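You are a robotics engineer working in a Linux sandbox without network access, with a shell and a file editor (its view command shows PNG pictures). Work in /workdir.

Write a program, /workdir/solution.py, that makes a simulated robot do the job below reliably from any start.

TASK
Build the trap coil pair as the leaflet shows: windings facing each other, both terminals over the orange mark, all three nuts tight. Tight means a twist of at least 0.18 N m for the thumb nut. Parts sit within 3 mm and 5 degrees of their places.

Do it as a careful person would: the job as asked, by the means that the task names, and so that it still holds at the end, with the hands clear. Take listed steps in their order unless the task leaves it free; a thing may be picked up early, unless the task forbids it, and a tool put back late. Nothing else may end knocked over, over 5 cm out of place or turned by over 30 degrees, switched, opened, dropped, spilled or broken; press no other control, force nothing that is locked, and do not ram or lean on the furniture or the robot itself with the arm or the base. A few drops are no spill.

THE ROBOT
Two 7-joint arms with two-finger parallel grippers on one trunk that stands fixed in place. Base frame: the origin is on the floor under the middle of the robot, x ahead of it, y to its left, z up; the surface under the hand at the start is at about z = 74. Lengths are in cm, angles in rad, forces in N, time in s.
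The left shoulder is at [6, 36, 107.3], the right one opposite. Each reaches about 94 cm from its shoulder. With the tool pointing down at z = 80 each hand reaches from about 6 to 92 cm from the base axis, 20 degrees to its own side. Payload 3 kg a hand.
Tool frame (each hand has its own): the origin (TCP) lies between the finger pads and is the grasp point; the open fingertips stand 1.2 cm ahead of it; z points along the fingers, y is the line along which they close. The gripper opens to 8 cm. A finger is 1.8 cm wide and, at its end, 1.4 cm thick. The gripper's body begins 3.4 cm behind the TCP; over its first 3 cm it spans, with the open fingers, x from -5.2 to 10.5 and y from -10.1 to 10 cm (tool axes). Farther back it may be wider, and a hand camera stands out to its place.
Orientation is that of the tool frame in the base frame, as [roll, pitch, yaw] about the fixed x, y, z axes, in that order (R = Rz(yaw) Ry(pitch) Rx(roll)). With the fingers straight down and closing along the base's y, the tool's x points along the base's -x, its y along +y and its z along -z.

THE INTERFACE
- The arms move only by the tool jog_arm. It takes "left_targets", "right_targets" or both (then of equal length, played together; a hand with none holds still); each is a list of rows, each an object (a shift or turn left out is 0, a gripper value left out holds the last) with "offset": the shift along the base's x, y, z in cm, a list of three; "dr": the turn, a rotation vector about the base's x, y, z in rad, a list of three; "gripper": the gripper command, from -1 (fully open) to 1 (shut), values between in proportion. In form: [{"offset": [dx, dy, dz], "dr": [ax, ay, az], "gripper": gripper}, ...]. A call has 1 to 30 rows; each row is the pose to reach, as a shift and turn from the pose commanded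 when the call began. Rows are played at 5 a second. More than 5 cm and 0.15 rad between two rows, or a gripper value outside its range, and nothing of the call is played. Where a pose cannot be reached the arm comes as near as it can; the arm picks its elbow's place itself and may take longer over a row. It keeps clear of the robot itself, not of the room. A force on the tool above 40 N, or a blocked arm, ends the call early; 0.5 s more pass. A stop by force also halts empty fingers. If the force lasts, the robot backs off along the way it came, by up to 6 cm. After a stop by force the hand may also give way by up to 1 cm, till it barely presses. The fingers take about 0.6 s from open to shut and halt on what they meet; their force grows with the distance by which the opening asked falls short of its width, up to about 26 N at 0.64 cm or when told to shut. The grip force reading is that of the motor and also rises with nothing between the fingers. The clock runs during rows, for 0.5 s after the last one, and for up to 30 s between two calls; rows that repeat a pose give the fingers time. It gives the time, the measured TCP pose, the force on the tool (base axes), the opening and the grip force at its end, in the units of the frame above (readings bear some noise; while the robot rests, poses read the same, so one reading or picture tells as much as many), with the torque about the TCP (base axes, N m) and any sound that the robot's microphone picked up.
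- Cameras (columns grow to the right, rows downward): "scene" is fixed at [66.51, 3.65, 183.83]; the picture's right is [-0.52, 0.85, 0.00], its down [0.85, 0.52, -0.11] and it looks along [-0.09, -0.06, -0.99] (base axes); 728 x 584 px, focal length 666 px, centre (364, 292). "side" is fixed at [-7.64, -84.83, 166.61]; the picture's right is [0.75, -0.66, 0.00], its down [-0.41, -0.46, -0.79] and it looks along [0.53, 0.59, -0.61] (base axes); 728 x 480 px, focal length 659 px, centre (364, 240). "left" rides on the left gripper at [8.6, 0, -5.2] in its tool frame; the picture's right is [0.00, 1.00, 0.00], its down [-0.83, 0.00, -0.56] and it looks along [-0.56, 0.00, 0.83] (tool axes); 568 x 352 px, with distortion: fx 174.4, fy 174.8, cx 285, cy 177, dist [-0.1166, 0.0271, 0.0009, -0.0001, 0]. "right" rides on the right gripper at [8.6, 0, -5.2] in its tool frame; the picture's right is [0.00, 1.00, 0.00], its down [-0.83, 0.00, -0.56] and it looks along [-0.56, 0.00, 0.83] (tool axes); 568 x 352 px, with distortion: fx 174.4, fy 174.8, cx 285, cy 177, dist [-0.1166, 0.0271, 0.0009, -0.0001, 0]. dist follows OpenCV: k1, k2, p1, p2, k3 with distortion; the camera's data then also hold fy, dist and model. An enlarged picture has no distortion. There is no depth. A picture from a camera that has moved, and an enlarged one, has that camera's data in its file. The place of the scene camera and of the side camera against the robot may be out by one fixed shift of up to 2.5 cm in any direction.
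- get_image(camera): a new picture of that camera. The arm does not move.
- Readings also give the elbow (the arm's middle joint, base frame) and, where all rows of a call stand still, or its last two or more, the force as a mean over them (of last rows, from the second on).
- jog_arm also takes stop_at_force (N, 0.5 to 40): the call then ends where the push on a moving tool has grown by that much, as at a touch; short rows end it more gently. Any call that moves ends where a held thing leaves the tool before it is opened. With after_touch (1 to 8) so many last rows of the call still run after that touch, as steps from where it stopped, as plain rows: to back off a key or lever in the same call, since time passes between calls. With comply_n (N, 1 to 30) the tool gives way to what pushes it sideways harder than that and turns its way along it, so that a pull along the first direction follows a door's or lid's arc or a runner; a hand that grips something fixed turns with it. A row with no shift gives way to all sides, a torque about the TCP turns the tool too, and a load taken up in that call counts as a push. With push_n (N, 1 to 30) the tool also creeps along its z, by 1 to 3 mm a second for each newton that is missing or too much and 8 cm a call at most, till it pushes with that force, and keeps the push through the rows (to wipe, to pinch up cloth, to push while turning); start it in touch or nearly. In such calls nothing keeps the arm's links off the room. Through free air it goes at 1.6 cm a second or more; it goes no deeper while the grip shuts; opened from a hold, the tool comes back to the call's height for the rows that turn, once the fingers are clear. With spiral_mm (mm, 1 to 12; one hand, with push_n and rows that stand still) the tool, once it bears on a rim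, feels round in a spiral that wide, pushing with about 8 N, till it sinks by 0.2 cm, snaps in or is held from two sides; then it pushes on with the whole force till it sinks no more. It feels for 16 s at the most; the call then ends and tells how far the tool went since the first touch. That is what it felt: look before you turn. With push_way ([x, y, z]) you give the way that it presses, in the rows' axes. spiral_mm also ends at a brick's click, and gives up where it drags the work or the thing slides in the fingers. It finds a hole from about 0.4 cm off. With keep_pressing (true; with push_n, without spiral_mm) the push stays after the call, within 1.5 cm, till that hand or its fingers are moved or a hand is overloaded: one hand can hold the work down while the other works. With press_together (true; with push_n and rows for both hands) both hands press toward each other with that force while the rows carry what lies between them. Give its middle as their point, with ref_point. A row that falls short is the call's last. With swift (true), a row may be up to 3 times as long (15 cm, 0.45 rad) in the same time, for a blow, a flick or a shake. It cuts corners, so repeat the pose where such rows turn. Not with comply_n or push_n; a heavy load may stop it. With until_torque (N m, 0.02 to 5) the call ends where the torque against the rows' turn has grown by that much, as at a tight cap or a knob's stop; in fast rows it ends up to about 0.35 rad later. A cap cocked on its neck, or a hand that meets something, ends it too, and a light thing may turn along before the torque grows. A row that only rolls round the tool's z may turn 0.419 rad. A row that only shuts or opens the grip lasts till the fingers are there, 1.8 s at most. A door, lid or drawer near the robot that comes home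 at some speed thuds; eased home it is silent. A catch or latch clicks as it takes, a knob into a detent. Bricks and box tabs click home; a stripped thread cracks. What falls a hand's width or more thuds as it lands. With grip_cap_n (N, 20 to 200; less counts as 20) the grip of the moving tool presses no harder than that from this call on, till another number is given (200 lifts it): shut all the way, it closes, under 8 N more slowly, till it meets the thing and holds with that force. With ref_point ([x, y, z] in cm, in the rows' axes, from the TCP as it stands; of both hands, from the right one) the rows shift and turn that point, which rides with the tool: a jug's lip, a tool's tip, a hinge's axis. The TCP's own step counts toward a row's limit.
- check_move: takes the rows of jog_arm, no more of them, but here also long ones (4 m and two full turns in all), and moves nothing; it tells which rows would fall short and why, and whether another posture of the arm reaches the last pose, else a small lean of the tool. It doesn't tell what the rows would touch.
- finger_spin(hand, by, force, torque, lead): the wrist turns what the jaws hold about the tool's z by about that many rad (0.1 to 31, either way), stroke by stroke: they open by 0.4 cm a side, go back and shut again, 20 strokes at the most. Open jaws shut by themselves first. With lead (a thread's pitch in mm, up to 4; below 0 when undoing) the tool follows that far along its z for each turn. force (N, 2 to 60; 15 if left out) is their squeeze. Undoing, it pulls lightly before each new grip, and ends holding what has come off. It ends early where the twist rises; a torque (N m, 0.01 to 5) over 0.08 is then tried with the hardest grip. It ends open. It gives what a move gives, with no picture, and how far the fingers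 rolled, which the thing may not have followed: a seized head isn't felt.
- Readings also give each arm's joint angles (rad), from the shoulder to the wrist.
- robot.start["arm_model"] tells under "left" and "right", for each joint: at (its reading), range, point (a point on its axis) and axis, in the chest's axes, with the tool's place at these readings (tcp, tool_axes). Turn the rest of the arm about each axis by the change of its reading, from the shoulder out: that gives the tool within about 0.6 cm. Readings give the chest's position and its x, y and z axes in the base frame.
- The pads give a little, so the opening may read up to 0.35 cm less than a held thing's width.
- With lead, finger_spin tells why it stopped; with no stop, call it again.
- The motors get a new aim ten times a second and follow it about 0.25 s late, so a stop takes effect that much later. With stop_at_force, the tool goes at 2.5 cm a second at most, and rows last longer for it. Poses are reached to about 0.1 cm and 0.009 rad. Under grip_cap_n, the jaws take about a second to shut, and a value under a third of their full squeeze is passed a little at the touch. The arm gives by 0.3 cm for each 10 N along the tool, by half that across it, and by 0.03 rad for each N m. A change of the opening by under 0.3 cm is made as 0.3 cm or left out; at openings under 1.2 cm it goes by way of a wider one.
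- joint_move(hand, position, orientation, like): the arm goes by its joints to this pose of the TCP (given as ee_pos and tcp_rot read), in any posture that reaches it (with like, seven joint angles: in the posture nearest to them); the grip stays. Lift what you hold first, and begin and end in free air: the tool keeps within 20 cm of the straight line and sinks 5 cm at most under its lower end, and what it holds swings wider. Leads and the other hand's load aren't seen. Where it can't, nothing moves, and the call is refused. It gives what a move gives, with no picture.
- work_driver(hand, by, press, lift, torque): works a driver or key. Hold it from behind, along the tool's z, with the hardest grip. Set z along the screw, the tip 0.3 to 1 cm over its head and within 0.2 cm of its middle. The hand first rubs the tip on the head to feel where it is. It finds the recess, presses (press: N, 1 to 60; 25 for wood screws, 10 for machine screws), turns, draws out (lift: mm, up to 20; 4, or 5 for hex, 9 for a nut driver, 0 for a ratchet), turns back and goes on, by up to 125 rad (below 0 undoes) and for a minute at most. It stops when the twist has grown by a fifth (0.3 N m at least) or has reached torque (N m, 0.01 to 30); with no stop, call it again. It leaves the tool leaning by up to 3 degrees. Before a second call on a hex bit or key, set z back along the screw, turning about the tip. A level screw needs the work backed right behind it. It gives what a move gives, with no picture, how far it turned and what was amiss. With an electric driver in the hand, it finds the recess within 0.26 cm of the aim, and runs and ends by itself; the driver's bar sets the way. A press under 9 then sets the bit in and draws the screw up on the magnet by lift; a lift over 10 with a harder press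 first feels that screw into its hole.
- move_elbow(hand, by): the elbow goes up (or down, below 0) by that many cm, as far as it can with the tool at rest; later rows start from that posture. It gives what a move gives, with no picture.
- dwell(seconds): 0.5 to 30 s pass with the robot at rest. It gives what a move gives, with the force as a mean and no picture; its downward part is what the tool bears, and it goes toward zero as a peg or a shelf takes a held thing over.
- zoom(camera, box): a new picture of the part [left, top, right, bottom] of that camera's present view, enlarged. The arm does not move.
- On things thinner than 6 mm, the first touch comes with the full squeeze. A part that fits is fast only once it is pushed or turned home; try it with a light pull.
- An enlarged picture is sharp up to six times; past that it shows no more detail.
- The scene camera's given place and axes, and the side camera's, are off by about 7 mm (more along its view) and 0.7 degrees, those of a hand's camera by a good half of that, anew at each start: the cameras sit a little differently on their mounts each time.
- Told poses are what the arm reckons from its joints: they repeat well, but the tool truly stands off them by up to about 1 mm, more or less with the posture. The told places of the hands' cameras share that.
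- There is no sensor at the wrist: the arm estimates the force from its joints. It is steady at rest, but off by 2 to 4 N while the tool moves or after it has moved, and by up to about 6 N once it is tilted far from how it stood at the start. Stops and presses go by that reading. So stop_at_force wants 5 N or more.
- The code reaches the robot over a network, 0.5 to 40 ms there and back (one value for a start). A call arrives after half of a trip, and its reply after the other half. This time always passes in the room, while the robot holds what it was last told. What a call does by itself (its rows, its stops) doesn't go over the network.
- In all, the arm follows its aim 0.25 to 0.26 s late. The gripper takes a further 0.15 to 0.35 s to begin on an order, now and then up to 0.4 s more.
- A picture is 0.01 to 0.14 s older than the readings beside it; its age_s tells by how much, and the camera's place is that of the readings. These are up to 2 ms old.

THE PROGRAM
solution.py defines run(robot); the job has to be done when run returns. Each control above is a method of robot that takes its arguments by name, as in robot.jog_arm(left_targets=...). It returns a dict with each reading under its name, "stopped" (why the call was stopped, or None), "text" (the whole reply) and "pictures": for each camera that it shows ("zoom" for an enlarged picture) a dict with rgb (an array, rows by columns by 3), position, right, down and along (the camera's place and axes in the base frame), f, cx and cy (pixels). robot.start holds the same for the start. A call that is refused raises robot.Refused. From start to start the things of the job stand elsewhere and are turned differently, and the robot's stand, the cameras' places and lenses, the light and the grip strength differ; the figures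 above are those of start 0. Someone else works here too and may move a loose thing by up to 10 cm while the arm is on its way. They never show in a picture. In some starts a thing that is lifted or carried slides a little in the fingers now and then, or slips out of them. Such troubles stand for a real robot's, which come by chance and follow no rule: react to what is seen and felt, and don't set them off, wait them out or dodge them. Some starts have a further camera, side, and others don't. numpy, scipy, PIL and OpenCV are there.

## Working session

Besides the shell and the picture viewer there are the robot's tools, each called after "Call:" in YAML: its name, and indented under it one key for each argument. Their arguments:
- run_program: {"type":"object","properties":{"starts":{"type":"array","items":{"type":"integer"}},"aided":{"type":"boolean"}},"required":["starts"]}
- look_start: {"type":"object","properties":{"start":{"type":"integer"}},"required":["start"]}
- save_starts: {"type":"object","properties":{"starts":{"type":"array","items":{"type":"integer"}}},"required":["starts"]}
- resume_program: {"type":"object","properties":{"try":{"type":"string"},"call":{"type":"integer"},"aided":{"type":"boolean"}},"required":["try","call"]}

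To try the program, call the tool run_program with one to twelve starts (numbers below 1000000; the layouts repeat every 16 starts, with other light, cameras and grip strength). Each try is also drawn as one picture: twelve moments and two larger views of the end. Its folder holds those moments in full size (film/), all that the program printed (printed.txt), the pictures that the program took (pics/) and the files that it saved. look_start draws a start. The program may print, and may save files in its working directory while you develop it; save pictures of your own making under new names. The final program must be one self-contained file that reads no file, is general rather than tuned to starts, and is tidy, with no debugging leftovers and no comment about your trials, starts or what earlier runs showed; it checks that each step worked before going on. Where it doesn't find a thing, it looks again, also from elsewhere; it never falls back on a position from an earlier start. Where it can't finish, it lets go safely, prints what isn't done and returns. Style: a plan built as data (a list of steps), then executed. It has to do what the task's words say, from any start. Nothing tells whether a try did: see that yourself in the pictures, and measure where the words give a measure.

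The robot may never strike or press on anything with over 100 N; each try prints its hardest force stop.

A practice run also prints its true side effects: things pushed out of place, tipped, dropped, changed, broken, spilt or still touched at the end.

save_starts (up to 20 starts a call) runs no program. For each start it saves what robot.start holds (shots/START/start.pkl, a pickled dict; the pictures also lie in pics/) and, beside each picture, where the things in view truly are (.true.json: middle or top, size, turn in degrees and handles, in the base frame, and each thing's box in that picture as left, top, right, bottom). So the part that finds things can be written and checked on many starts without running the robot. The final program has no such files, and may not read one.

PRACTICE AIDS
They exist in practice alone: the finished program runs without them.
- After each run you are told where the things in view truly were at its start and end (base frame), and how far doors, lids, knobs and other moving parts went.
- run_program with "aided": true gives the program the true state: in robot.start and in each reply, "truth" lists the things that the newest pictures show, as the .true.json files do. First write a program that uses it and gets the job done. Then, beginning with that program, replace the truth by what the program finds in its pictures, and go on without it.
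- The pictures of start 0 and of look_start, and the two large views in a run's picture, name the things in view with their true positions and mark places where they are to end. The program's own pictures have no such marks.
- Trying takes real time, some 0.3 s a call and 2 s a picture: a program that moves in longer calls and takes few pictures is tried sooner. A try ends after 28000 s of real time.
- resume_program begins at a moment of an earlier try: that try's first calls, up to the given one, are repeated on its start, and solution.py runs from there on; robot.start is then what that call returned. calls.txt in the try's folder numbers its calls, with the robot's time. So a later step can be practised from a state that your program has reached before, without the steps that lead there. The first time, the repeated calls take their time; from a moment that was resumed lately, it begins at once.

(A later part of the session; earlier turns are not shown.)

```bash
cd /workdir && cat parts/60_job.py
```

```text
# ---------------------------------------------------------------- looking

FOUND, STILL_THERE = 0.47, 0.36  # least merit of a fit: of a new find, and of a thing where it is expected
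TIGHT, PITCH = 0.3, 1.0  # the twist put on a nut, in N m, and its thread's pitch, in mm


class Job:
    def __init__(self, robot):
        self.robot, self.bench = robot, Bench()
        self.arms = [Arm(robot, side) for side in ("left", "right")]
        self.cameras = {arm: Camera(robot, arm.side, arm) for arm in self.arms}
        self.scene = Camera(robot, "scene")
        self.anchors = {}  # kind of coil: its pose as a hand's camera measured it

    def travel(self, arm, goal):
        """Go over everything to the level above a goal."""
        if self.bench.corner is None:
            return arm.move(goal)
        other = [(HAND, other.tool) for other in self.arms if other is not arm]
        for T in route(arm, goal, Obstacles(self.bench.bodies() + other)):
            arm.move(T, step=2.5 if arm.hold else ROW_SHIFT)

    def park(self):
        for arm in self.arms:
            if apart(arm.tool, arm.home) > 2:
                self.travel(arm, arm.home)

    def lookouts(self):
        """The scene camera with both hands out of its way, then each hand's camera from above the bench."""
        self.park()
        yield self.scene
        for (x, y), arm in itertools.product(((45, 12), (58, 20), (52, -4)), self.arms):
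            self.travel(arm, tool_pose((x, y * arm.sign, TABLE + 27, 0, 0, np.pi)))
            yield self.cameras[arm]
            self.park()

    def survey(self, kinds=KINDS):
        """Bring the list of things up to date; what has gone from its place is looked for."""
        bench = self.bench
        for camera in self.lookouts():
            view = camera.view()
            if bench.corner is None:
                bench.corner = view.bench_corner()
            if bench.corner is None:
                continue
            if camera is self.scene:
                bench.things = [thing for thing in bench.things if self.confirm(view, thing)]
            for kind in kinds:
                self.search(camera, view, kind)
            if not any(bench.missing(kind) for kind in kinds):
                return self.park()
        raise Trouble("cannot find: " + ", ".join(kind.name for kind in kinds if bench.missing(kind)))

    def confirm(self, view, thing):
        """Whether the scene camera shows a thing where it was, or has no sight of that place."""
        others = self.bench.bodies(thing)
        if thing.doubted or view.share_shown(*thing.body, others) < 0.15:
            return not thing.doubted
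        span = (0.6, 0.6, 0, 0, 0, 0.04 * thing.shows_yaw)
        fit = view.fit(*thing.body, span, others)
        if merit(fit) < FOUND + 0.1:
            fit = self.scene.view(*thing.body).fit(*thing.body, span, others)
        if merit(fit) > FOUND:
            thing.pose = fit.pose
        return merit(fit) > FOUND

    def search(self, camera, view, kind):
        """Add the missing things of a kind that this camera shows."""
        bench = self.bench
        if not bench.missing(kind):
            return
        shape = bench.assembly() if kind is BASE_KIND else kind.shape
        for T, play in self.guesses(view, kind, shape):
            others = bench.bodies()
            if view.share_shown(shape, T, others) < (0.1 if kind.sign else 0.45):
                continue
            fit = camera.view(shape, T, 2.5).fit(shape, T, (1.3, 1.3, 0, 0, 0, play * DEG), others, count=6,
                                                 loose=(0, 0, 2 * (shape.radius > 5), 0, 0, 0))
            if merit(fit) > FOUND:
                ray = apply(fit.pose, shape.middle) - view.eye
                found = shift(*ray * (T[2, 3] - fit.pose[2, 3]) / ray[2]) @ fit.pose
                if bench.has_room(shape, found):
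                    bench.things.append(Thing(kind, found, shape))
                if not bench.missing(kind):
                    return

    def guesses(self, view, kind, shape):
        """Poses at which a thing of this kind may be, each with the play of its yaw."""
        bench = self.bench
        if kind is SPACER_KIND:
            for stand, x in itertools.product(bench.of(STAND_KIND), PEGS):
                yield stand.pose @ shift(x, 0, STAND_TOP), 0
        xs, ys = bench.corner[0, 3] + np.arange(1, 53, 0.3), bench.corner[1, 3] + np.arange(1, 78, 0.3)
        for rest in kind.rests:
            poses = [turn(z=yaw * DEG) @ rest.pose for yaw in rest.yaws]
            for T in view.spots(kind.sign or shape, poses, xs, ys, bench.bodies(), kind.count + 3):
                yield T, rest.play

    def measure(self, arm, thing, span=1.3):
        """Fix a thing's pose with a hand's camera."""
        view = self.cameras[arm].view(*thing.body, span + 0.7)
        fit = view.fit(*thing.body, (span, span, 0, 0, 0, 0.1 * thing.shows_yaw),
                       self.bench.bodies(thing) + arm.load())
        if merit(fit) < STILL_THERE:
            thing.doubted = True
            raise Trouble(f"the {thing.kind.name} is not where it was")
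        thing.pose = fit.pose

    def calibrate(self, side):
        """Find how a hand's camera truly sits, by rolling the hand above the nearer coil."""
        self.survey(COILS)
        arm = next(arm for arm in self.arms if arm.side == side)
        camera = self.cameras[arm]
        coil = max((self.bench.of(kind)[0] for kind in COILS), key=lambda thing: arm.sign * thing.pose[1, 3])
        yaw, views, poses = arm.middle_yaw(coil.pose @ DOWN), [], []
        for roll, height, span in ((0, 15, 5), (-90, 15, 2.5), (-90, 9.5, 2.5), (90, 9.5, 2.5), (90, 15, 2.5)):
            T = tool_pose((*coil.pose[:2, 3], TABLE + height, 0, 0, yaw + roll * DEG))
            if views:
                arm.move(T)
            else:
                self.travel(arm, T)
            views.append(camera.view(*coil.body, span))
            fit = views[-1].fit(*coil.body, (span, span, 0, 0, 0, 0.1), loose=(0, 0, 1.5, 0.02, 0.02, 0), count=6)
            if merit(fit) < STILL_THERE:
                raise Trouble(f"the {coil.kind.name} is not where it was")
            poses.append(fit.pose)
            coil.pose = on_bench(poses[0])
        mount, coil.pose = fit_mount(views, poses, coil.shape)
        if min(merit(view.judge(*coil.body)) for view in views) < STILL_THERE:
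            raise Trouble(f"the {side} camera's pictures do not agree")
        camera.mount, self.anchors[coil.kind] = mount, coil.pose

    def align_scene(self):
        """Find how the scene camera truly sits, from where the hands' cameras put the two coils."""
        self.bench.things = []
        self.survey(COILS)
        seen, true = (np.array([complex(*T[:2, 3]) for T in poses]) for poses in (
            [self.bench.of(kind)[0].pose for kind in COILS], [self.anchors[kind] for kind in COILS]))
        factor = (true[1] - true[0]) / (seen[1] - seen[0])
        if abs(factor - 1) > 0.07:
            self.calibrate("left")
            self.calibrate("right")
            raise Trouble("a coil was moved")
        told = self.scene.seat
        foot = true[0] + factor * (complex(*told[:2, 3]) - seen[0])
        eye = foot.real, foot.imag, TABLE + abs(factor) * (told[2, 3] - TABLE)
        self.scene.mount = inv(told) @ pose(eye, (0, 0, np.angle(factor))) @ pose(rotvec=rotvec(told))
        self.bench = Bench()

    # ------------------------------------------------------------ handling

    def fit_in_hand(self, arm):
        """The held part's pose in the tool frame, as the hand's camera shows it."""
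        kind, (body,) = arm.hold.kind, arm.load()
        fit = self.cameras[arm].view(*body, 1.2).fit(*body, (0.6, 0, 0.9, 0, 0.2, 0.12 * (kind in COILS)),
                                                     loose=(0, 0.05, 0, 0.04, 0, 0.02), frame=arm.tool)
        if merit(fit) < STILL_THERE:
            raise Trouble(f"the {kind.name} does not sit right in the {arm.side} hand")
        return inv(arm.tool) @ fit.pose

    def check_grip(self, arm):
        """Take account of it where the camera shows that the part has slid in the fingers."""
        hold, seen = arm.hold, self.fit_in_hand(arm)
        eye = self.cameras[arm].seat[:3, 3]
        before, now = (apply(T, hold.kind.shape.cloud) - eye for T in (hold.seen, seen))
        if np.linalg.norm(np.cross(unit(before), now), axis=1).mean() > 0.07:
            hold.pose, hold.seen = seen @ inv(hold.seen) @ hold.pose, seen

    def pick(self, move):
        arm, part, width, name = move.arm, move.part, move.hold.width, move.part.kind.name
        grasp = inv(part.pose) @ move.grasp
        arm.set_opening(width + 1.5)
        self.travel(arm, move.grasp)
        self.measure(arm, part)
        if np.isinf(Site(self.bench, part).cost(arm, part.pose @ grasp, width + 1.5)):
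            raise Trouble(f"there is no room to take the {name}")
        arm.move(at_level(arm, part.pose @ grasp))
        if arm.feel_down(move.grasp[2, 3], 12, step=1.0):
            raise Trouble(f"the {arm.side} hand touched something on its way to the {name}")
        self.measure(arm, part, span=0.5)
        arm.settle(part.pose @ grasp)
        arm.set_opening(0)
        if abs(arm.opening - width) > 0.35:
            raise Trouble(f"the {arm.side} hand did not get hold of the {name}")
        self.measure(arm, part, span=0.4)
        arm.hold = Hold(part.kind, inv(arm.tool) @ part.pose @ grasp @ move.hold.pose, width)
        self.bench.things.remove(part)
        arm.hold.seen = self.fit_in_hand(arm)
        arm.move(raised(arm.tool, 2.5), step=0.7)

    def aim(self, arm, target):
        """The best place of a target for the held part."""
        place = target.best(arm, arm.hold)[1]
        if place is None:
            raise Trouble(f"the {arm.hold.kind.name} cannot be put in its place as it is held")
        return place

    def look_past_load(self, arm):
        """Shift the hand, if need be, until its camera sees enough of the base beside what it holds."""
        base, view, options = self.bench.base, self.cameras[arm].view(), []
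        obstacles = Obstacles(self.bench.bodies())
        for x, y in itertools.product((0, -4, -8), (0, 5, -5)):
            step = shift(*arm.tool[:2, :2] @ (x, y))
            T = step @ arm.tool
            if np.isfinite(arm.strain(T)) and leg_gap(arm, arm.tool, T, obstacles) > 0.8:
                shown = view.share_shown(base.shape, inv(step) @ base.pose, arm.load())
                options.append((shown - 0.03 * np.hypot(x, y), T))
        if options:
            arm.move(max(options, key=lambda option: option[0])[1], step=2.5)

    def insert(self, arm, seat):
        """Bring the held part over its seat and lower it until it rests there."""
        bench, hold, kind = self.bench, arm.hold, arm.hold.kind
        place = inv(bench.base.pose) @ self.aim(arm, seat_target(bench, kind, seat))
        self.travel(arm, bench.base.pose @ place @ inv(hold.pose))
        if kind in COILS:
            self.look_past_load(arm)
        self.measure(arm, bench.base)
        self.check_grip(arm)
        goal = bench.base.pose @ place @ inv(hold.pose)
        if np.isinf(Site(bench, bench.base).cost(arm, goal, hold.width + 1.1)):
            raise Trouble(f"the hand has no room at the place of the {kind.name}")
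        self.travel(arm, goal)
        entry = kind.entry - seat[2, 3]
        if arm.feel_down(goal[2, 3] + entry + 0.6, 10, step=1.0):
            raise Trouble(f"the {kind.name} touched something above its place")
        arm.settle(raised(goal, entry + 0.6), hold.pose[:3, 3])
        self.work_down(arm, goal[2, 3], entry)

    def work_down(self, arm, height, entry):
        """Lower a part to where the tool is at `height`; it meets its guide `entry` above that."""
        name, options = arm.hold.kind.name, {}
        for k, force in enumerate((7, 10, 10, 12, 12)):
            if not arm.feel_down(height - 0.7, force, **options):
                raise Trouble(f"the {name} finds nothing to rest on")
            short = arm.tool[2, 3] - height
            if k in (1, 3) and short > max(0.35, entry - 0.5):
                arm.jog([{}] * 3, push_n=7, spiral_mm=4, push_way=[0, 0, -1])
            elif short < 0.35:
                return
            options = {"comply_n": 4} if short < entry - 0.5 else {}
        raise Trouble(f"the {name} does not go down")

    def release(self, arm):
        """Let go of the held part and take the hand up from it."""
        width, arm.hold = arm.hold.width, None
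        arm.set_opening(width + 1.1)
        arm.move(raised(arm.tool, 2.0), step=0.7)
        arm.move(at_level(arm, raised(arm.tool, 3.0)), step=1.5)

    def put_down(self, arm, target):
        """Set the held part on the mat."""
        goal = self.aim(arm, target) @ inv(arm.hold.pose)
        self.travel(arm, goal)
        if not arm.feel_down(goal[2, 3] + 1.0, 10, step=1.0):
            arm.feel_down(goal[2, 3] - 0.3, 6, step=0.2)
        self.release(arm)

    def rearrange(self, kind, seat):
        """Move a part that no hand can bring straight to its seat to where and how it is better to take."""
        for part, (k, rest) in itertools.product(self.bench.of(kind), enumerate(kind.rests)):
            bench = self.bench.without(part)
            onward = bench_target(bench, kind, kind.rests[k - 1]) if k else seat_target(bench, kind, seat)
            target = bench_target(bench, kind, rest, lambda place: best_move(
                bench, self.arms, [Thing(kind, place, kind.shape)], onward).cost)
            move = best_move(self.bench, self.arms, [part], target)
            if move.arm:
                self.pick(move)
                return self.put_down(move.arm, target)
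        raise Trouble(f"neither hand can take the {kind.name}")

    def hover(self, T):
        """Bring a free hand above a tool pose, at the roll that suits it; returns the arm and that pose."""
        site = Site(self.bench, self.bench.base)
        options = [(arm.strain(T @ S), arm, T @ S) for arm in self.arms for S in axial(12)]
        for cost, arm, P in sorted(options, key=lambda option: option[0]):
            if np.isfinite(cost) and np.isfinite(site.cost(arm, P, 4.0)) and arm.reaches(at_level(arm, P), P):
                arm.set_opening(4.0)
                self.travel(arm, P)
                return arm, P
        raise Trouble("neither hand reaches the place")

    def height_over_seat(self, arm, name, kind, seat):
        """How far above its seat the hand's camera shows a part to be."""
        base, camera, rest = self.bench.base, self.cameras[arm], self.bench.assembly(but=name)
        fit = camera.view(*base.body, 1.0).fit(rest, base.pose, (0.6, 0.6, 0, 0, 0, 0.05),
                                               [(kind.shape, base.pose @ seat)])
        if merit(fit) > STILL_THERE:
            base.pose = fit.pose
        T = raised(base.pose @ seat, 0.3)
        fit = camera.view(kind.shape, T, 1.5).fit(kind.shape, T, (0, 0, 0.9, 0, 0, 0), [(rest, base.pose)],
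                                                  loose=(0.03, 0.03, 0, 0.01, 0.01, 0))
        if merit(fit) < STILL_THERE:
            raise Trouble(f"{name} is not in its place")
        return (inv(base.pose @ seat) @ fit.pose)[2, 3]

    def twist(self, arm):
        """Grip a nut and turn it until it resists; returns the twist that it then bears."""
        arm.set_opening(0)
        before = arm.torque[2]
        arm.jog(arm.targets(arm.tool @ turn(z=0.03 * k) for k in range(1, 25)), until_torque=TIGHT)
        borne = arm.torque[2] - before
        arm.set_opening(4.0)
        return borne

    # ------------------------------------------------------------ steps

    def mount(self, name, kind, seat):
        """Bring a part of this kind to a seat, given in the base's frame."""
        bench = self.bench
        for _ in range(4):
            self.survey()
            parts = bench.of(kind)
            move = best_move(bench, self.arms, parts, seat_target(bench.without(*parts), kind, seat))
            if move.arm:
                break
            self.rearrange(kind, seat)
        else:
            raise Trouble(f"no hand can bring the {kind.name} to its place")
        self.pick(move)
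        self.insert(move.arm, seat)
        self.release(move.arm)
        if abs(self.height_over_seat(move.arm, name, kind, seat)) > 0.25:
            raise Trouble(f"{name} is not down in its place")
        bench.seat(name, kind, seat)

    def tighten(self, name):
        """Run a nut down its stud and tighten it."""
        bench = self.bench
        self.survey()
        home = shift(*bench.seated[name][1][:2, 3], STACK_TOP)
        arm, T = self.hover(bench.base.pose @ home @ shift(z=1.4) @ DOWN)
        grasp, stopped = inv(bench.base.pose) @ T, ""
        for _ in range(7):
            height = self.height_over_seat(arm, name, NUT_KIND, home)
            bench.seat(name, NUT_KIND, raised(home, height))
            T = raised(bench.base.pose @ grasp, height)
            arm.move(at_level(arm, T))
            if arm.feel_down(T[2, 3], 12, step=0.6):
                raise Trouble(f"the {arm.side} hand touched something on its way to {name}")
            arm.settle(T)
            tight = "twist" in stopped and height < 0.15 and self.twist(arm) > 0.22
            if not tight:
                arm.read(self.robot.finger_spin(hand=arm.side, by=25, force=15, torque=TIGHT, lead=PITCH))
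                stopped = arm.stopped
            arm.move(raised(arm.tool, 4.0), step=1.0)
            if tight:
                return bench.seat(name, NUT_KIND, home)
            self.travel(arm, T)
        raise Trouble(f"{name} does not come tight on the coil")

    def make_safe(self):
        """Put down what is held and take the hands up, open."""
        for arm in self.arms:
            if arm.hold:
                kind, (body,) = arm.hold.kind, arm.load()
                arm.move(at_level(arm, arm.tool, arm.hold), step=0.7)
                targets = [bench_target(self.bench, kind, rest) for rest in kind.rests + [Rest(body[1])]]
                self.put_down(arm, next((target for target in targets if target.best(arm, arm.hold)[0] < np.inf),
                                        targets[0]))
            elif lowest(arm.bodies(arm.tool)) < LEVEL - 1:
                if arm.opening < 3.0:
                    arm.set_opening(3.6)
                arm.move(at_level(arm, arm.tool), step=1.0)
```

```bash
cd /workdir && cat dev/hook.py dev/build.sh dev/t9.py dev/t11.py dev/dv.py; sed -n 50,62p parts/20_vision.py
```

```text
# ======== dev only
import os, pickle, time, traceback, sys
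np.set_printoptions(precision=2, suppress=True, linewidth=200)
_L = {'n': 0, 'clock': 0.0, 'truth': None, 'f': None}
def log(*a):
    if _L['f'] is None: _L['f'] = open('log.txt', 'w')
    print(f"[{_L['clock']:.0f}]", *a, file=_L['f'], flush=True)
def desc(T): return None if T is None else f"{T[:3,3]} {Rotation.from_matrix(T[:3,:3]).as_euler('xyz',degrees=True).round(1)}"
def _name(shape):
    for k in KINDS:
        if k.shape is shape: return k.name.replace(' ', '_')
    return 'assembly'
def _overlay(view, shape, T, others):
    im = view.rgb.copy()
    if T is None: return im
    p, w = view.contour(shape, T, others, 5)
    if not len(p): return im
    W = apply(T, p); slack = max(1, .04 * view.pixels_per_cm(apply(T, shape.middle)))
    n, o, s = view.edge_offsets(W, w @ T[:3, :3].T, slack + .5)
    for q, ok in zip(view.project(W), (s > 0) & (abs(o) < slack)):
        cv2.circle(im, tuple(np.round(q * 16).astype(int).tolist()), 10, (0, 255, 255) if ok else (255, 0, 0), -1, cv2.LINE_AA, 4)
    return im
_fit = View.fit
def _fit2(self, shape, T, span, others=(), **kw):
    t = time.process_time(); f = _fit(self, shape, T, span, others, **kw); who = sys._getframe(1).f_code.co_name
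    if who == 'confirm' and merit(f) > FOUND + .1: return f
    _L['n'] += 1; tag = f"{_L['n']:03d}_{who}_{_name(shape)}"
    cv2.imwrite(f'dbg_{tag}.jpg', _overlay(self, shape, f.pose if f.pose is not None else T, others)[..., ::-1])
    d = '' if f.pose is None else f"d{f.pose[:3,3]-T[:3,3]} r{np.degrees(rotvec(f.pose@inv(T))).round(1)}"
    log(' fit', tag, desc(f.pose), d, f'e{f.edges:.2f} c{f.colour:.2f} s{f.seen:.2f} m{merit(f):.2f} {time.process_time()-t:.1f}s')
    if SAVE:
        pickle.dump(dict(pic=self.pic, mount=inv(self.told) @ self.camera, mat=self.mat, tool=self.blockers[0][1] if self.blockers else None, opening=self.opening,
                     name=_name(shape), seated=[(k.name, S) for k, S in _L['job'].bench.seated.values()], T=T, span=span, kw=kw, fit=tuple(f), truth=self.truth,
                     others=[(_name(s) if s is not FIXTURES else 'fixtures', P) for s, P in others]), open(f'dbg_{tag}.pkl', 'wb'))
    return f
View.fit = _fit2
_vinit = View.__init__
def _vinit2(self, picture, *a): _vinit(self, picture, *a); self.pic = picture; self.truth = _L['truth']; self.opening = None
View.__init__ = _vinit2
_cview = Camera.view
def _cview2(self, *a, **k):
    v = _cview(self, *a, **k); v.opening = self.arm.opening if self.arm else None; return v
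Camera.view = _cview2
class _Robot:
    def __init__(s, r): s._r = r; s.start = r.start; s.Refused = r.Refused
    def __getattr__(s, name):
        def call(**kw):
            r = getattr(s._r, name)(**kw); _L['clock'] = r.get('clock', _L['clock']); _L['truth'] = r.get('truth')
            if name == 'check_move':
                _L['checks'] = _L.get('checks', 0) + 1
                if 'fall short' in r['text']: log('  veto', r['text'][:170].replace('\n', ' '))
            if name in ('jog_arm', 'finger_spin'):
                _L['text'] = r['text']
                h = kw.get('hand') or ('left' if 'left_targets' in kw else 'right'); rows = kw.get(h + '_targets', [])
                o = {k: v for k, v in kw.items() if not k.endswith('targets')}
                extra = [l for l in r['text'].split('\n') if not l.startswith(('clock', 'left', 'right', 'chest', 'stops so far', 'stopped')) and l.strip()]
                if o or r['stopped'] or extra or (rows and 'gripper' in rows[0]) or VERBOSE:
                    log('  ', h[0], len(rows), o or '', r[h + '_ee_pos'], r[h + '_tcp_rot'], 'F', r[h + '_ft_force'], 'Tz', r[h + '_ft_torque'][2], 'op', r[h + '_opening'], (r['stopped'] or '')[:75].replace('the force on the tool changed by as much as was asked', 'TOUCH'), str(extra)[:300] if extra else '')
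            return r
        return call
def _wrap(cls, name, show=None):
    f = getattr(cls, name)
    def g(self, *a, **k):
        log(name, show(self, *a) if show else ''); return f(self, *a, **k)
    setattr(cls, name, g)
_wrap(Job, 'pick', lambda s, m: f"{m.arm.side} {m.part.kind.name} {desc(m.part.pose)} tool {m.arm.coordinates(m.grasp)}")
for _n in ('insert', 'release', 'put_down', 'rearrange'): _wrap(Job, _n)
_cg = Job.check_grip
def _cg2(self, arm):
    hold = arm.hold; old, f = hold.seen, self.fit_in_hand; box = []
    self.fit_in_hand = lambda a: box.append(f(a)) or box[0]
    try: _cg(self, arm)
    finally: del self.fit_in_hand
    eye = self.cameras[arm].seat[:3, 3]; b, n = (apply(T, hold.kind.shape.cloud) - eye for T in (old, box[0]))
    log('  grip change', hold.kind.name, box[0][:3, 3] - old[:3, 3], np.degrees(rotvec(box[0] @ inv(old))).round(1), 'img %.3f' % np.linalg.norm(np.cross(unit(b), n), axis=1).mean(), 'TAKEN' if hold.seen is not old else '')
Job.check_grip = _cg2
_of = Job.height_over_seat
def _of2(self, arm, name, kind, seat):
    o = _of(self, arm, name, kind, seat); log('  height', kind.name, round(o, 2), _nuts() if kind is NUT_KIND else ''); return o
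Job.height_over_seat = _of2
def _nuts(word='nut'): return ' '.join(f"{t['centre']}y{t.get('yaw')}t{t.get('tilt')}" for t in (_L['truth'] or []) if word in t['name'] and 'stand' not in t['name'] and 'centre' in t)
_tw = Job.twist
def _tw2(self, arm):
    b = _tw(self, arm); self.cameras[arm].view(); log('  twist', round(b, 3), _nuts()); return b
Job.twist = _tw2
_gl = Arm.glide
def _gl2(self, T, step, **o):
    _gl(self, T, step, **o)
    if not self.stopped and (np.linalg.norm(self.tool[:3, 3] - T[:3, 3]) > 0.5 or turned_by(self.tool, T) > 0.04):
        log('  SHORT', self.coordinates(T), self.coordinates(self.tool), 'str %.1f' % self.stretch(T), [l for l in _L['text'].split('\n') if l.startswith(self.side + '_j') or not l.startswith(('clock', 'left', 'right', 'chest'))])
Arm.glide = _gl2
_rd = Arm.read
def _rd2(self, reply):
    hold = self.hold
    try: _rd(self, reply)
    except Trouble:
        log('SLIP', hold.kind.name, 'tool', self.coordinates(self.tool), 'since grip %.1f' % (_L['clock'] - _L.get('t0', 0)), 'from', _L.get('p0'), [f.name for f in traceback.extract_stack()[::-1][2:7]])
        _L['job'].robot.dwell(seconds=1.5); _L['job'].cameras[self].view(); log('SLIP now', _nuts({'lower coil': 'trap', 'upper coil': 'trap'}.get(hold.kind.name, hold.kind.name)))
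        raise
    if self.hold is None: _L['t0'] = _L['clock']; _L['p0'] = self.tool[:3, 3]
Arm.read = _rd2
_fm = fit_mount
def fit_mount(*a):
    m, T = _fm(*a); log('mount', m[:3, 3], np.degrees(rotvec(m)), desc(T)); return m, T
_bm = best_move
def best_move(*a):
    t = time.process_time(); m = _bm(*a); log(f'best_move {time.process_time()-t:.1f}s cost {m.cost:.1f} checks', _L.get('checks')); return m
_attempt = attempt
def attempt(title, action, *arguments):
    _L['job'] = arguments[0]; log('==', title)
    def act(*a):
        try: action(*a)
        except Exception as e: log('TROUBLE', repr(e), ' < '.join(f.name for f in traceback.extract_tb(e.__traceback__)[::-1][:5])); raise
    return _attempt(title, act, *arguments)
_run = run
def run(robot):
    _run(_Robot(robot)); log('end')
SAVE, VERBOSE = True, False
#!/bin/bash
# build.sh [final | python line appended to the dev build]
cd /workdir
cat parts/*.py > solution.py
if [ "$1" != final ]; then cat dev/hook.py >> solution.py; echo "$1" >> solution.py; fi
python -c "import solution" && rm -rf __pycache__
from dv import *
class R:
    Refused=Exception
    def __init__(s,k): s.start=pickle.load(open(f'/workdir/shots/{k}/start.pkl','rb'))
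    def check_move(s,**k): return {'text':'every row is in reach'}
def true_bench(k):
    th={}
    for f in glob.glob(f'/workdir/shots/{k}/pics/*.true.json'):
        for t in json.load(open(f))['things']:
            if 'centre' in t: th[t['name'],tuple(t['centre'])]=t
    b=Bench(); 
    for t in th.values():
        n=t['name']; c=t['centre']; Y=turn(z=t.get('yaw',0)*DEG); P=shift(c[0],c[1],TABLE)
        if n=='coil base': b.things.append(Thing(BASE_KIND,P@Y@shift(0,-.5),BASE))
        if n=='trap coil':
            if t['tilt']>90: b.things.append(Thing(UPPER_COIL,P@Y@turn(z=np.pi)@shift(0,-.5),TURNED_COIL))
            else: b.things.append(Thing(LOWER_COIL,P@Y@shift(0,-.5),COIL))
        if n=='science cell': b.things.append(Thing(CELL_KIND,P@Y,CELL))
        if n=='coil spacer': b.things.append(Thing(SPACER_KIND,raised(P,.8),SPACER))
        if n=='spacer stand': b.things.append(Thing(STAND_KIND,P@Y,STAND))
        if n=='thumb nut': b.things.append(Thing(NUT_KIND,P,NUT))
        if n=='coil leaflet': b.things.append(Thing(LEAFLET_KIND,P@Y@turn(z=np.pi/2)@shift(-9.6),LEAFLET))
        if n=='green plug' and (b.corner is None or c[1]-73.2<b.corner[1,3]): b.corner=shift(c[0]-23.1,c[1]-73.2,TABLE)
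    return b
if __name__=='__main__':
  for k in map(int,sys.argv[1:]):
    b=true_bench(k)
    if b.corner is None or not b.of(BASE_KIND): print(k,'incomplete'); continue
    job=Job(R(k)); job.bench=b
    for a in job.arms: a.tool=a.home
    out=[]; t=time.time()
    for st in PLAN[3:12]:
        name,kind,seat=st.arguments; parts=b.of(kind)
        if parts:
            m=best_move(b,job.arms,parts,seat_target(b.without(*parts),kind,seat))
            out.append(f'{m.arm.side[0]}{m.cost:.1f}/{lean_of(m.grasp)/DEG:.0f}' if m.arm else 'NONE')
            if m.arm: b.things.remove(m.part)
        else: out.append('?')
        b.seat(name,kind,seat)
    site=Obstacles(b.bodies(b.base)); g=[]
    for s in STUDS:
        g.append(min(site.gaps([(HAND,b.base.pose@shift(*s,STACK_TOP+1.4)@S@DOWN)]).min() for S in axial(24)))
    print(k,out,np.round(g,1),len(b.of(LEAFLET_KIND)),f'{time.time()-t:.1f}s')
from dv import *
names={'lower_coil':'trap coil','upper_coil':'trap coil','cell':'science cell','spacer':'coil spacer','nut':'thumb nut'}
SEAT=pose((8.6,0,-5.2))@pose(rotvec=Rotation.from_euler('xyz',[-34.15,0,90],degrees=True).as_rotvec())
def truth(d,tool):
    c=[t for t in d['truth'] if t['name']==names[d['name']] and 'centre' in t]
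    if not c: return None
    t=min(c,key=lambda t:np.linalg.norm(np.array(t['centre'])-d['tool'][:3,3]))
    return apply(inv(tool),t['centre']),t.get('tilt'),t.get('yaw')
def frame(tool): return pose(tool[:3,3],(0,0,np.arctan2(-tool[0,1],tool[1,1])))
for run in sys.argv[1:]:
    fs=sorted(glob.glob(f'/workdir/runs/{run}/dbg_*fit_in_hand*.pkl')); prev=None
    for f in fs:
        v,d=load(f); tool=v.told@inv(SEAT); tr=truth(d,tool); sh=d['shape']; coil='coil' in d['name']
        if d['fit'][0] is None: continue
        if d['tool'][2,3]<83:
            nominal=inv(d['tool'])@d['T']
            f0=v.fit(sh,tool@nominal,(0.15,0.15,0.15,0,0,0),loose=(0,0,0,.01,.01,.01*coil),frame=frame(tool))
            prev=(d['name'],inv(tool)@f0.pose,tr,f0,nominal); continue
        if prev and prev[0]==d['name']:
            seen=prev[1]; old=v.judge(sh,tool@seen)
            new=v.fit(sh,tool@seen,(0,0,1.0,.2*coil,.15,0),loose=(.05,.05,0,.02,0,.02*coil),frame=frame(tool)); now=inv(tool)@new.pose
            print(run[4:],os.path.basename(f)[4:7],d['name'][:7].ljust(7),'true',(tr[0]-prev[2][0]).round(2) if tr and prev[2] else None,tr and tr[1],'| fit',(apply(now,sh.middle)-apply(seen,sh.middle)).round(2),np.degrees(rotvec(now@inv(seen))).round(0),f"e0 {prev[3].edges:.2f} old {old.edges:.2f} new {new.edges:.2f}",'***' if new.edges>old.edges+.12 else '', 'first',(apply(seen,sh.middle)-apply(prev[4],sh.middle)).round(2))
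        prev=None
import sys,glob,pickle,time,json,os; sys.path.insert(0,'/workdir/dev')
for _f in sorted(glob.glob('/workdir/parts/*.py')): exec(compile(open(_f).read(),_f,'exec'),globals())
from mont import mont
np.set_printoptions(precision=3,suppress=True,linewidth=200)
def overlay(view,items,others=(),mag=1,crop=None):
    im=cv2.resize(view.rgb,None,fx=mag,fy=mag,interpolation=cv2.INTER_CUBIC) if mag!=1 else view.rgb.copy()
    allp=[]
    for shape,T in items:
        if T is None: continue
        p,w=view.contour(shape,T,others,4)
        if not len(p): continue
        W=apply(T,p); slack=max(1,.04*view.pixels_per_cm(apply(T,shape.middle)))
        n,o,s=view.edge_offsets(W,w@T[:3,:3].T,slack+.5); uv=view.project(W); allp.append(uv)
        for q,ok in zip((uv+.5)*mag-.5,(s>0)&(abs(o)<slack)):
            cv2.circle(im,tuple(np.round(q*16).astype(int).tolist()),12,(0,255,255) if ok else (255,0,0),-1,cv2.LINE_AA,4)
    if crop and allp:
        uv=np.vstack(allp)*mag; c=(uv.min(0)+uv.max(0))/2
        im=cv2.getRectSubPix(im,crop,tuple(c.tolist()))
    return im
def desc(T): return None if T is None else (T[:3,3].round(2).tolist(),Rotation.from_matrix(T[:3,:3]).as_euler('xyz',degrees=True).round(1).tolist())
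def fdesc(f): return f'{desc(f.pose)} e{f.edges:.2f} c{f.colour:.2f} n{f.seen}'

def load(f):
    d=pickle.load(open(f,'rb')); 
    hand=[(fingers_at(round(10*d['opening'])),d['tool']),(PALM,d['tool'])] if d['tool'] is not None else []
    v=View(d['pic'],d['mount'],d['mat'],hand)
    K={k.name:k for k in KINDS}
    asm=Shape(BASE,*((K[n].shape,S) for n,S in d['seated']))
    def sh(n): return FIXTURES if n=='fixtures' else asm if n=='assembly' else K[n.replace('_',' ')].shape
    d['shape']=sh(d['name']); d['oth']=[(sh(n),P) for n,P in d['others']]
    return v,d
        self.rgb, self.f, self.mat, self.blockers = picture["rgb"], picture["f"], mat, list(blockers)
        self.centre = np.array([picture["cx"], picture["cy"]]) - 0.5
        self.size = np.array(self.rgb.shape[1::-1])
        self.told = camera_pose(picture)
        self.camera = self.told @ mount
        self.light = np.log(self.rgb.astype(np.float32) + 25)
        self.gx, self.gy = gradients(self.light)
        self.noise = max(0.004, float(np.percentile(np.sqrt((self.gx ** 2 + self.gy ** 2).sum(2)), 35)))
        self.colours, self.way_maps = self.classify(), {}

    def classify(self):
        red, blue, bright = np.moveaxis(chroma(self.rgb) - self.mat - (0.21, 0.11, 0), 2, 0)
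        hue, depth = np.degrees(np.arctan2(-blue, red)) % 360, np.hypot(red, blue)
```

View /workdir/start0/pics/000_scene.png

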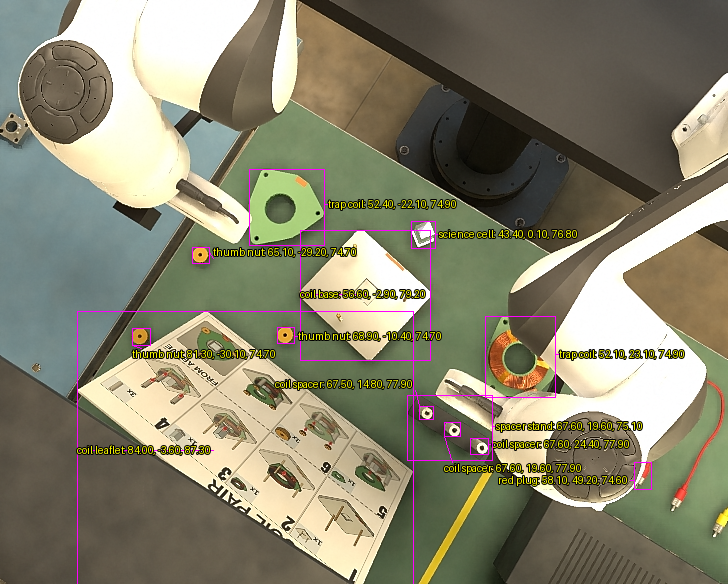

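```bash
cd /workdir && cat dev/exp2.py; ls runs | tail -20; cut -c1-260 runs/015*start0/log.txt 2>/dev/null | tail -40 || true
```

```text
def run(robot):
    robot = _Robot(robot); job = Job(robot); _L['job'] = job
    L, R = job.arms; cam = job.cameras[L]
    def trace(tag, n=3):
        log(tag, 'jog', L.coordinates(L.tool))
        for k in range(n):
            r = robot.zoom(camera='left', box=[200, 100, 400, 224]); p = r['pictures']['zoom']
            log('   zoom', r.get('clock'), r.get('left_ee_pos'), r.get('left_tcp_rot'), 'cam', L.coordinates(camera_pose(p) @ inv(cam.seat)))
        for k in range(3):
            r = robot.dwell(seconds=0.5); log('   dwell', r['clock'], r['left_ee_pos'], r['left_tcp_rot'])
        L.read(r)
    np.set_printoptions(precision=3)
    log(cam.seat)
    L.move(tool_pose((55, 25, 95, 0, 0, 2.5))); trace('a')
    L.move(tool_pose((70, 5, 90, 0.1, -0.2, 3.5)), step=2.5); trace('b')
    L.feel_down(86, 10, step=1.0); trace('c')
    L.set_opening(2); trace('d')
    L.jog(L.targets([shift(.15, .1) @ L.tool] * 2)); trace('e')
    L.move(shift(-5, 5) @ L.tool, step=2.5); trace('f')
    for k in range(4):
        L.jog([{}]); log('still', L.coordinates(L.tool))
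    r = robot.zoom(camera='left', box=[200, 100, 400, 224]); log(r.keys(), r['text'])
008_start19
008_start28
008_start5
008_start9
010_start0
010_start1
010_start12
011_start1
012_start0
012_start12
012_start2
012_start7
013_start0
013_start1
013_start11
013_start13
013_start2
013_start7
014_start7
015_start7
```

```bash
cd /workdir && cat dev/exp1.py; cut -c1-330 runs/014_start7/log.txt | tail -40
```

```text
def run(robot):
    robot = _Robot(robot); job = Job(robot); _L['job'] = job
    L, R = job.arms
    def show(tag, arm):
        r = robot.dwell(seconds=0.5); log(tag, arm.side[0], arm.coordinates(arm.tool), 'q', np.array(r[arm.side + '_joint angles']), 'elbow', r[arm.side + '_elbow'])
    def go(arm, *c):
        try: arm.move(tool_pose(c))
        except Exception as e: log('ERR', e)
        show('at', arm)
    for arm in job.arms:
        s = arm.sign
        show('start', arm)
        for k in range(2):
            go(arm, 40, 52 * s, 104, 0, 0, np.pi)
            go(arm, 74, 22 * s, 90, 0, 0, np.pi - s)
            go(arm, 55, -8 * s, 92, 0, 0, np.pi - 1.2 * s)
            go(arm, 40, 52 * s, 104, 0, 0, np.pi)
            go(arm, 45, 25 * s, 90, 0, 0, np.pi - s)
            go(arm, 45, 25 * s, 90, 0, 0, np.pi + s)
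            go(arm, 60, 0, 90, 0.3, 0.3, np.pi - 2.5 * s)
        go(arm, 40, 52 * s, 104, 0, 0, np.pi)
        r = robot.move_elbow(hand=arm.side, by=10); arm.read(r); log(r['text'][-200:]); show('elbow', arm)
        r = robot.joint_move(hand=arm.side, position=[40, 52 * s, 104], orientation=[np.pi, 0, np.pi], like=[-0.44, -0.5, 0, 2.5, 0, 1.0, -0.44]); arm.read(r); log(r['text'][-200:]); show('joint', arm)
        go(arm, 74, 22 * s, 90, 0, 0, np.pi - s)
        go(arm, 55, -8 * s, 92, 0, 0, np.pi - 1.2 * s)
        go(arm, 40, 52 * s, 104, 0, 0, np.pi)
    for k in range(8):
        r = robot.dwell(seconds=0.5); log('noise', r['left_ft_torque'], r['right_ft_torque'], r['right_ft_force'])
    for k in range(4):
        r = robot.dwell(seconds=3); log('noise3', r['left_ft_torque'], r['right_ft_torque'], r['right_ft_force'])
    log(r['text'])
right_elbow: [-0.5, -31.4, 139.01]
chest position: [-0.01, 0.01, 107.3]
chest axes: [[1.0, 0.0, 0.0], [0.0, 1.0, 0.0], [0.0, 0.0, 1.0]]
[190] joint r [ 40.01 -51.97 103.97   0.    -0.     3.14] q [-0.53 -0.5   0.09  2.65  0.05  0.99 -0.47] elbow [-0.38, -31.4, 138.99]
[195] at r [ 73.98 -21.99  89.98  -0.    -0.     4.14] q [-0.08  0.66  0.34  1.6  -0.26  0.92 -0.65] elbow [31.71, -35.19, 127.5]
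[199] at r [54.94  8.   92.03  0.    0.    4.35] q [ 0.29  0.56  0.5   1.76 -0.33  0.9  -0.27] elbow [26.7, -25.72, 130.3]
[204] at r [ 40.03 -52.06 104.     0.    -0.     3.14] q [-0.44 -0.49 -0.01  2.65  0.    0.99 -0.44] elbow [-1.01, -32.81, 138.99]
[205] noise [0.14, -0.16, 0.0] [0.07, 0.12, -0.03] [2.0, -0.7, -0.2]
[206] noise [0.14, -0.16, 0.0] [0.07, 0.12, -0.02] [1.9, -0.7, -0.2]
[208] noise [0.14, -0.17, -0.01] [0.07, 0.12, -0.02] [2.0, -0.7, -0.2]
[208] noise [0.14, -0.15, -0.01] [0.06, 0.12, -0.02] [2.0, -0.7, -0.2]
[210] noise [0.14, -0.16, -0.01] [0.07, 0.12, -0.02] [1.9, -0.7, -0.2]
[211] noise [0.14, -0.15, -0.01] [0.06, 0.12, -0.02] [1.9, -0.7, -0.2]
[212] noise [0.14, -0.15, 0.0] [0.07, 0.13, -0.02] [2.0, -0.7, -0.2]
[213] noise [0.13, -0.15, 0.0] [0.07, 0.13, -0.02] [2.0, -0.7, -0.2]
[216] noise3 [0.14, -0.15, 0.0] [0.07, 0.13, -0.03] [2.0, -0.6, -0.2]
[220] noise3 [0.14, -0.15, 0.0] [0.07, 0.12, -0.03] [1.9, -0.7, -0.2]
[223] noise3 [0.13, -0.14, 0.0] [0.08, 0.12, -0.03] [2.0, -0.7, -0.2]
[227] noise3 [0.13, -0.15, 0.0] [0.07, 0.13, -0.04] [2.0, -0.6, -0.2]
[227] clock: 226.7
left_ee_pos: [40.02, 52.01, 103.98]
left_tcp_rot: [3.141, -0.004, 3.14]
left_ft_force: [-0.7, -0.4, -0.1]
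left_mean force: [-0.7, -0.42, -0.11]
left_ft_torque: [0.13, -0.15, 0.0]
left_opening: 7.99
left_grasp_force: 0.1
left_joint angles: [-0.431, -0.494, -0.007, 2.649, -0.005, 0.988, -0.436]
left_elbow: [-1.0, 32.81, 138.99]
right_ee_pos: [40.04, -52.05, 104.0]
right_tcp_rot: [3.138, 0.002, 3.138]
right_ft_force: [2.0, -0.6, -0.2]
right_mean force: [2.01, -0.66, -0.2]
right_ft_torque: [0.07, 0.13, -0.04]
right_opening: 7.99
right_grasp_force: 0.1
right_joint angles: [-0.438, -0.494, -0.005, 2.651, 0.002, 0.986, -0.44]
right_elbow: [-1.01, -32.81, 138.99]
chest position: [-0.01, 0.01, 107.3]
chest axes: [[1.0, 0.0, 0.0], [0.0, 1.0, 0.0], [0.0, 0.0, 1.0]]
```

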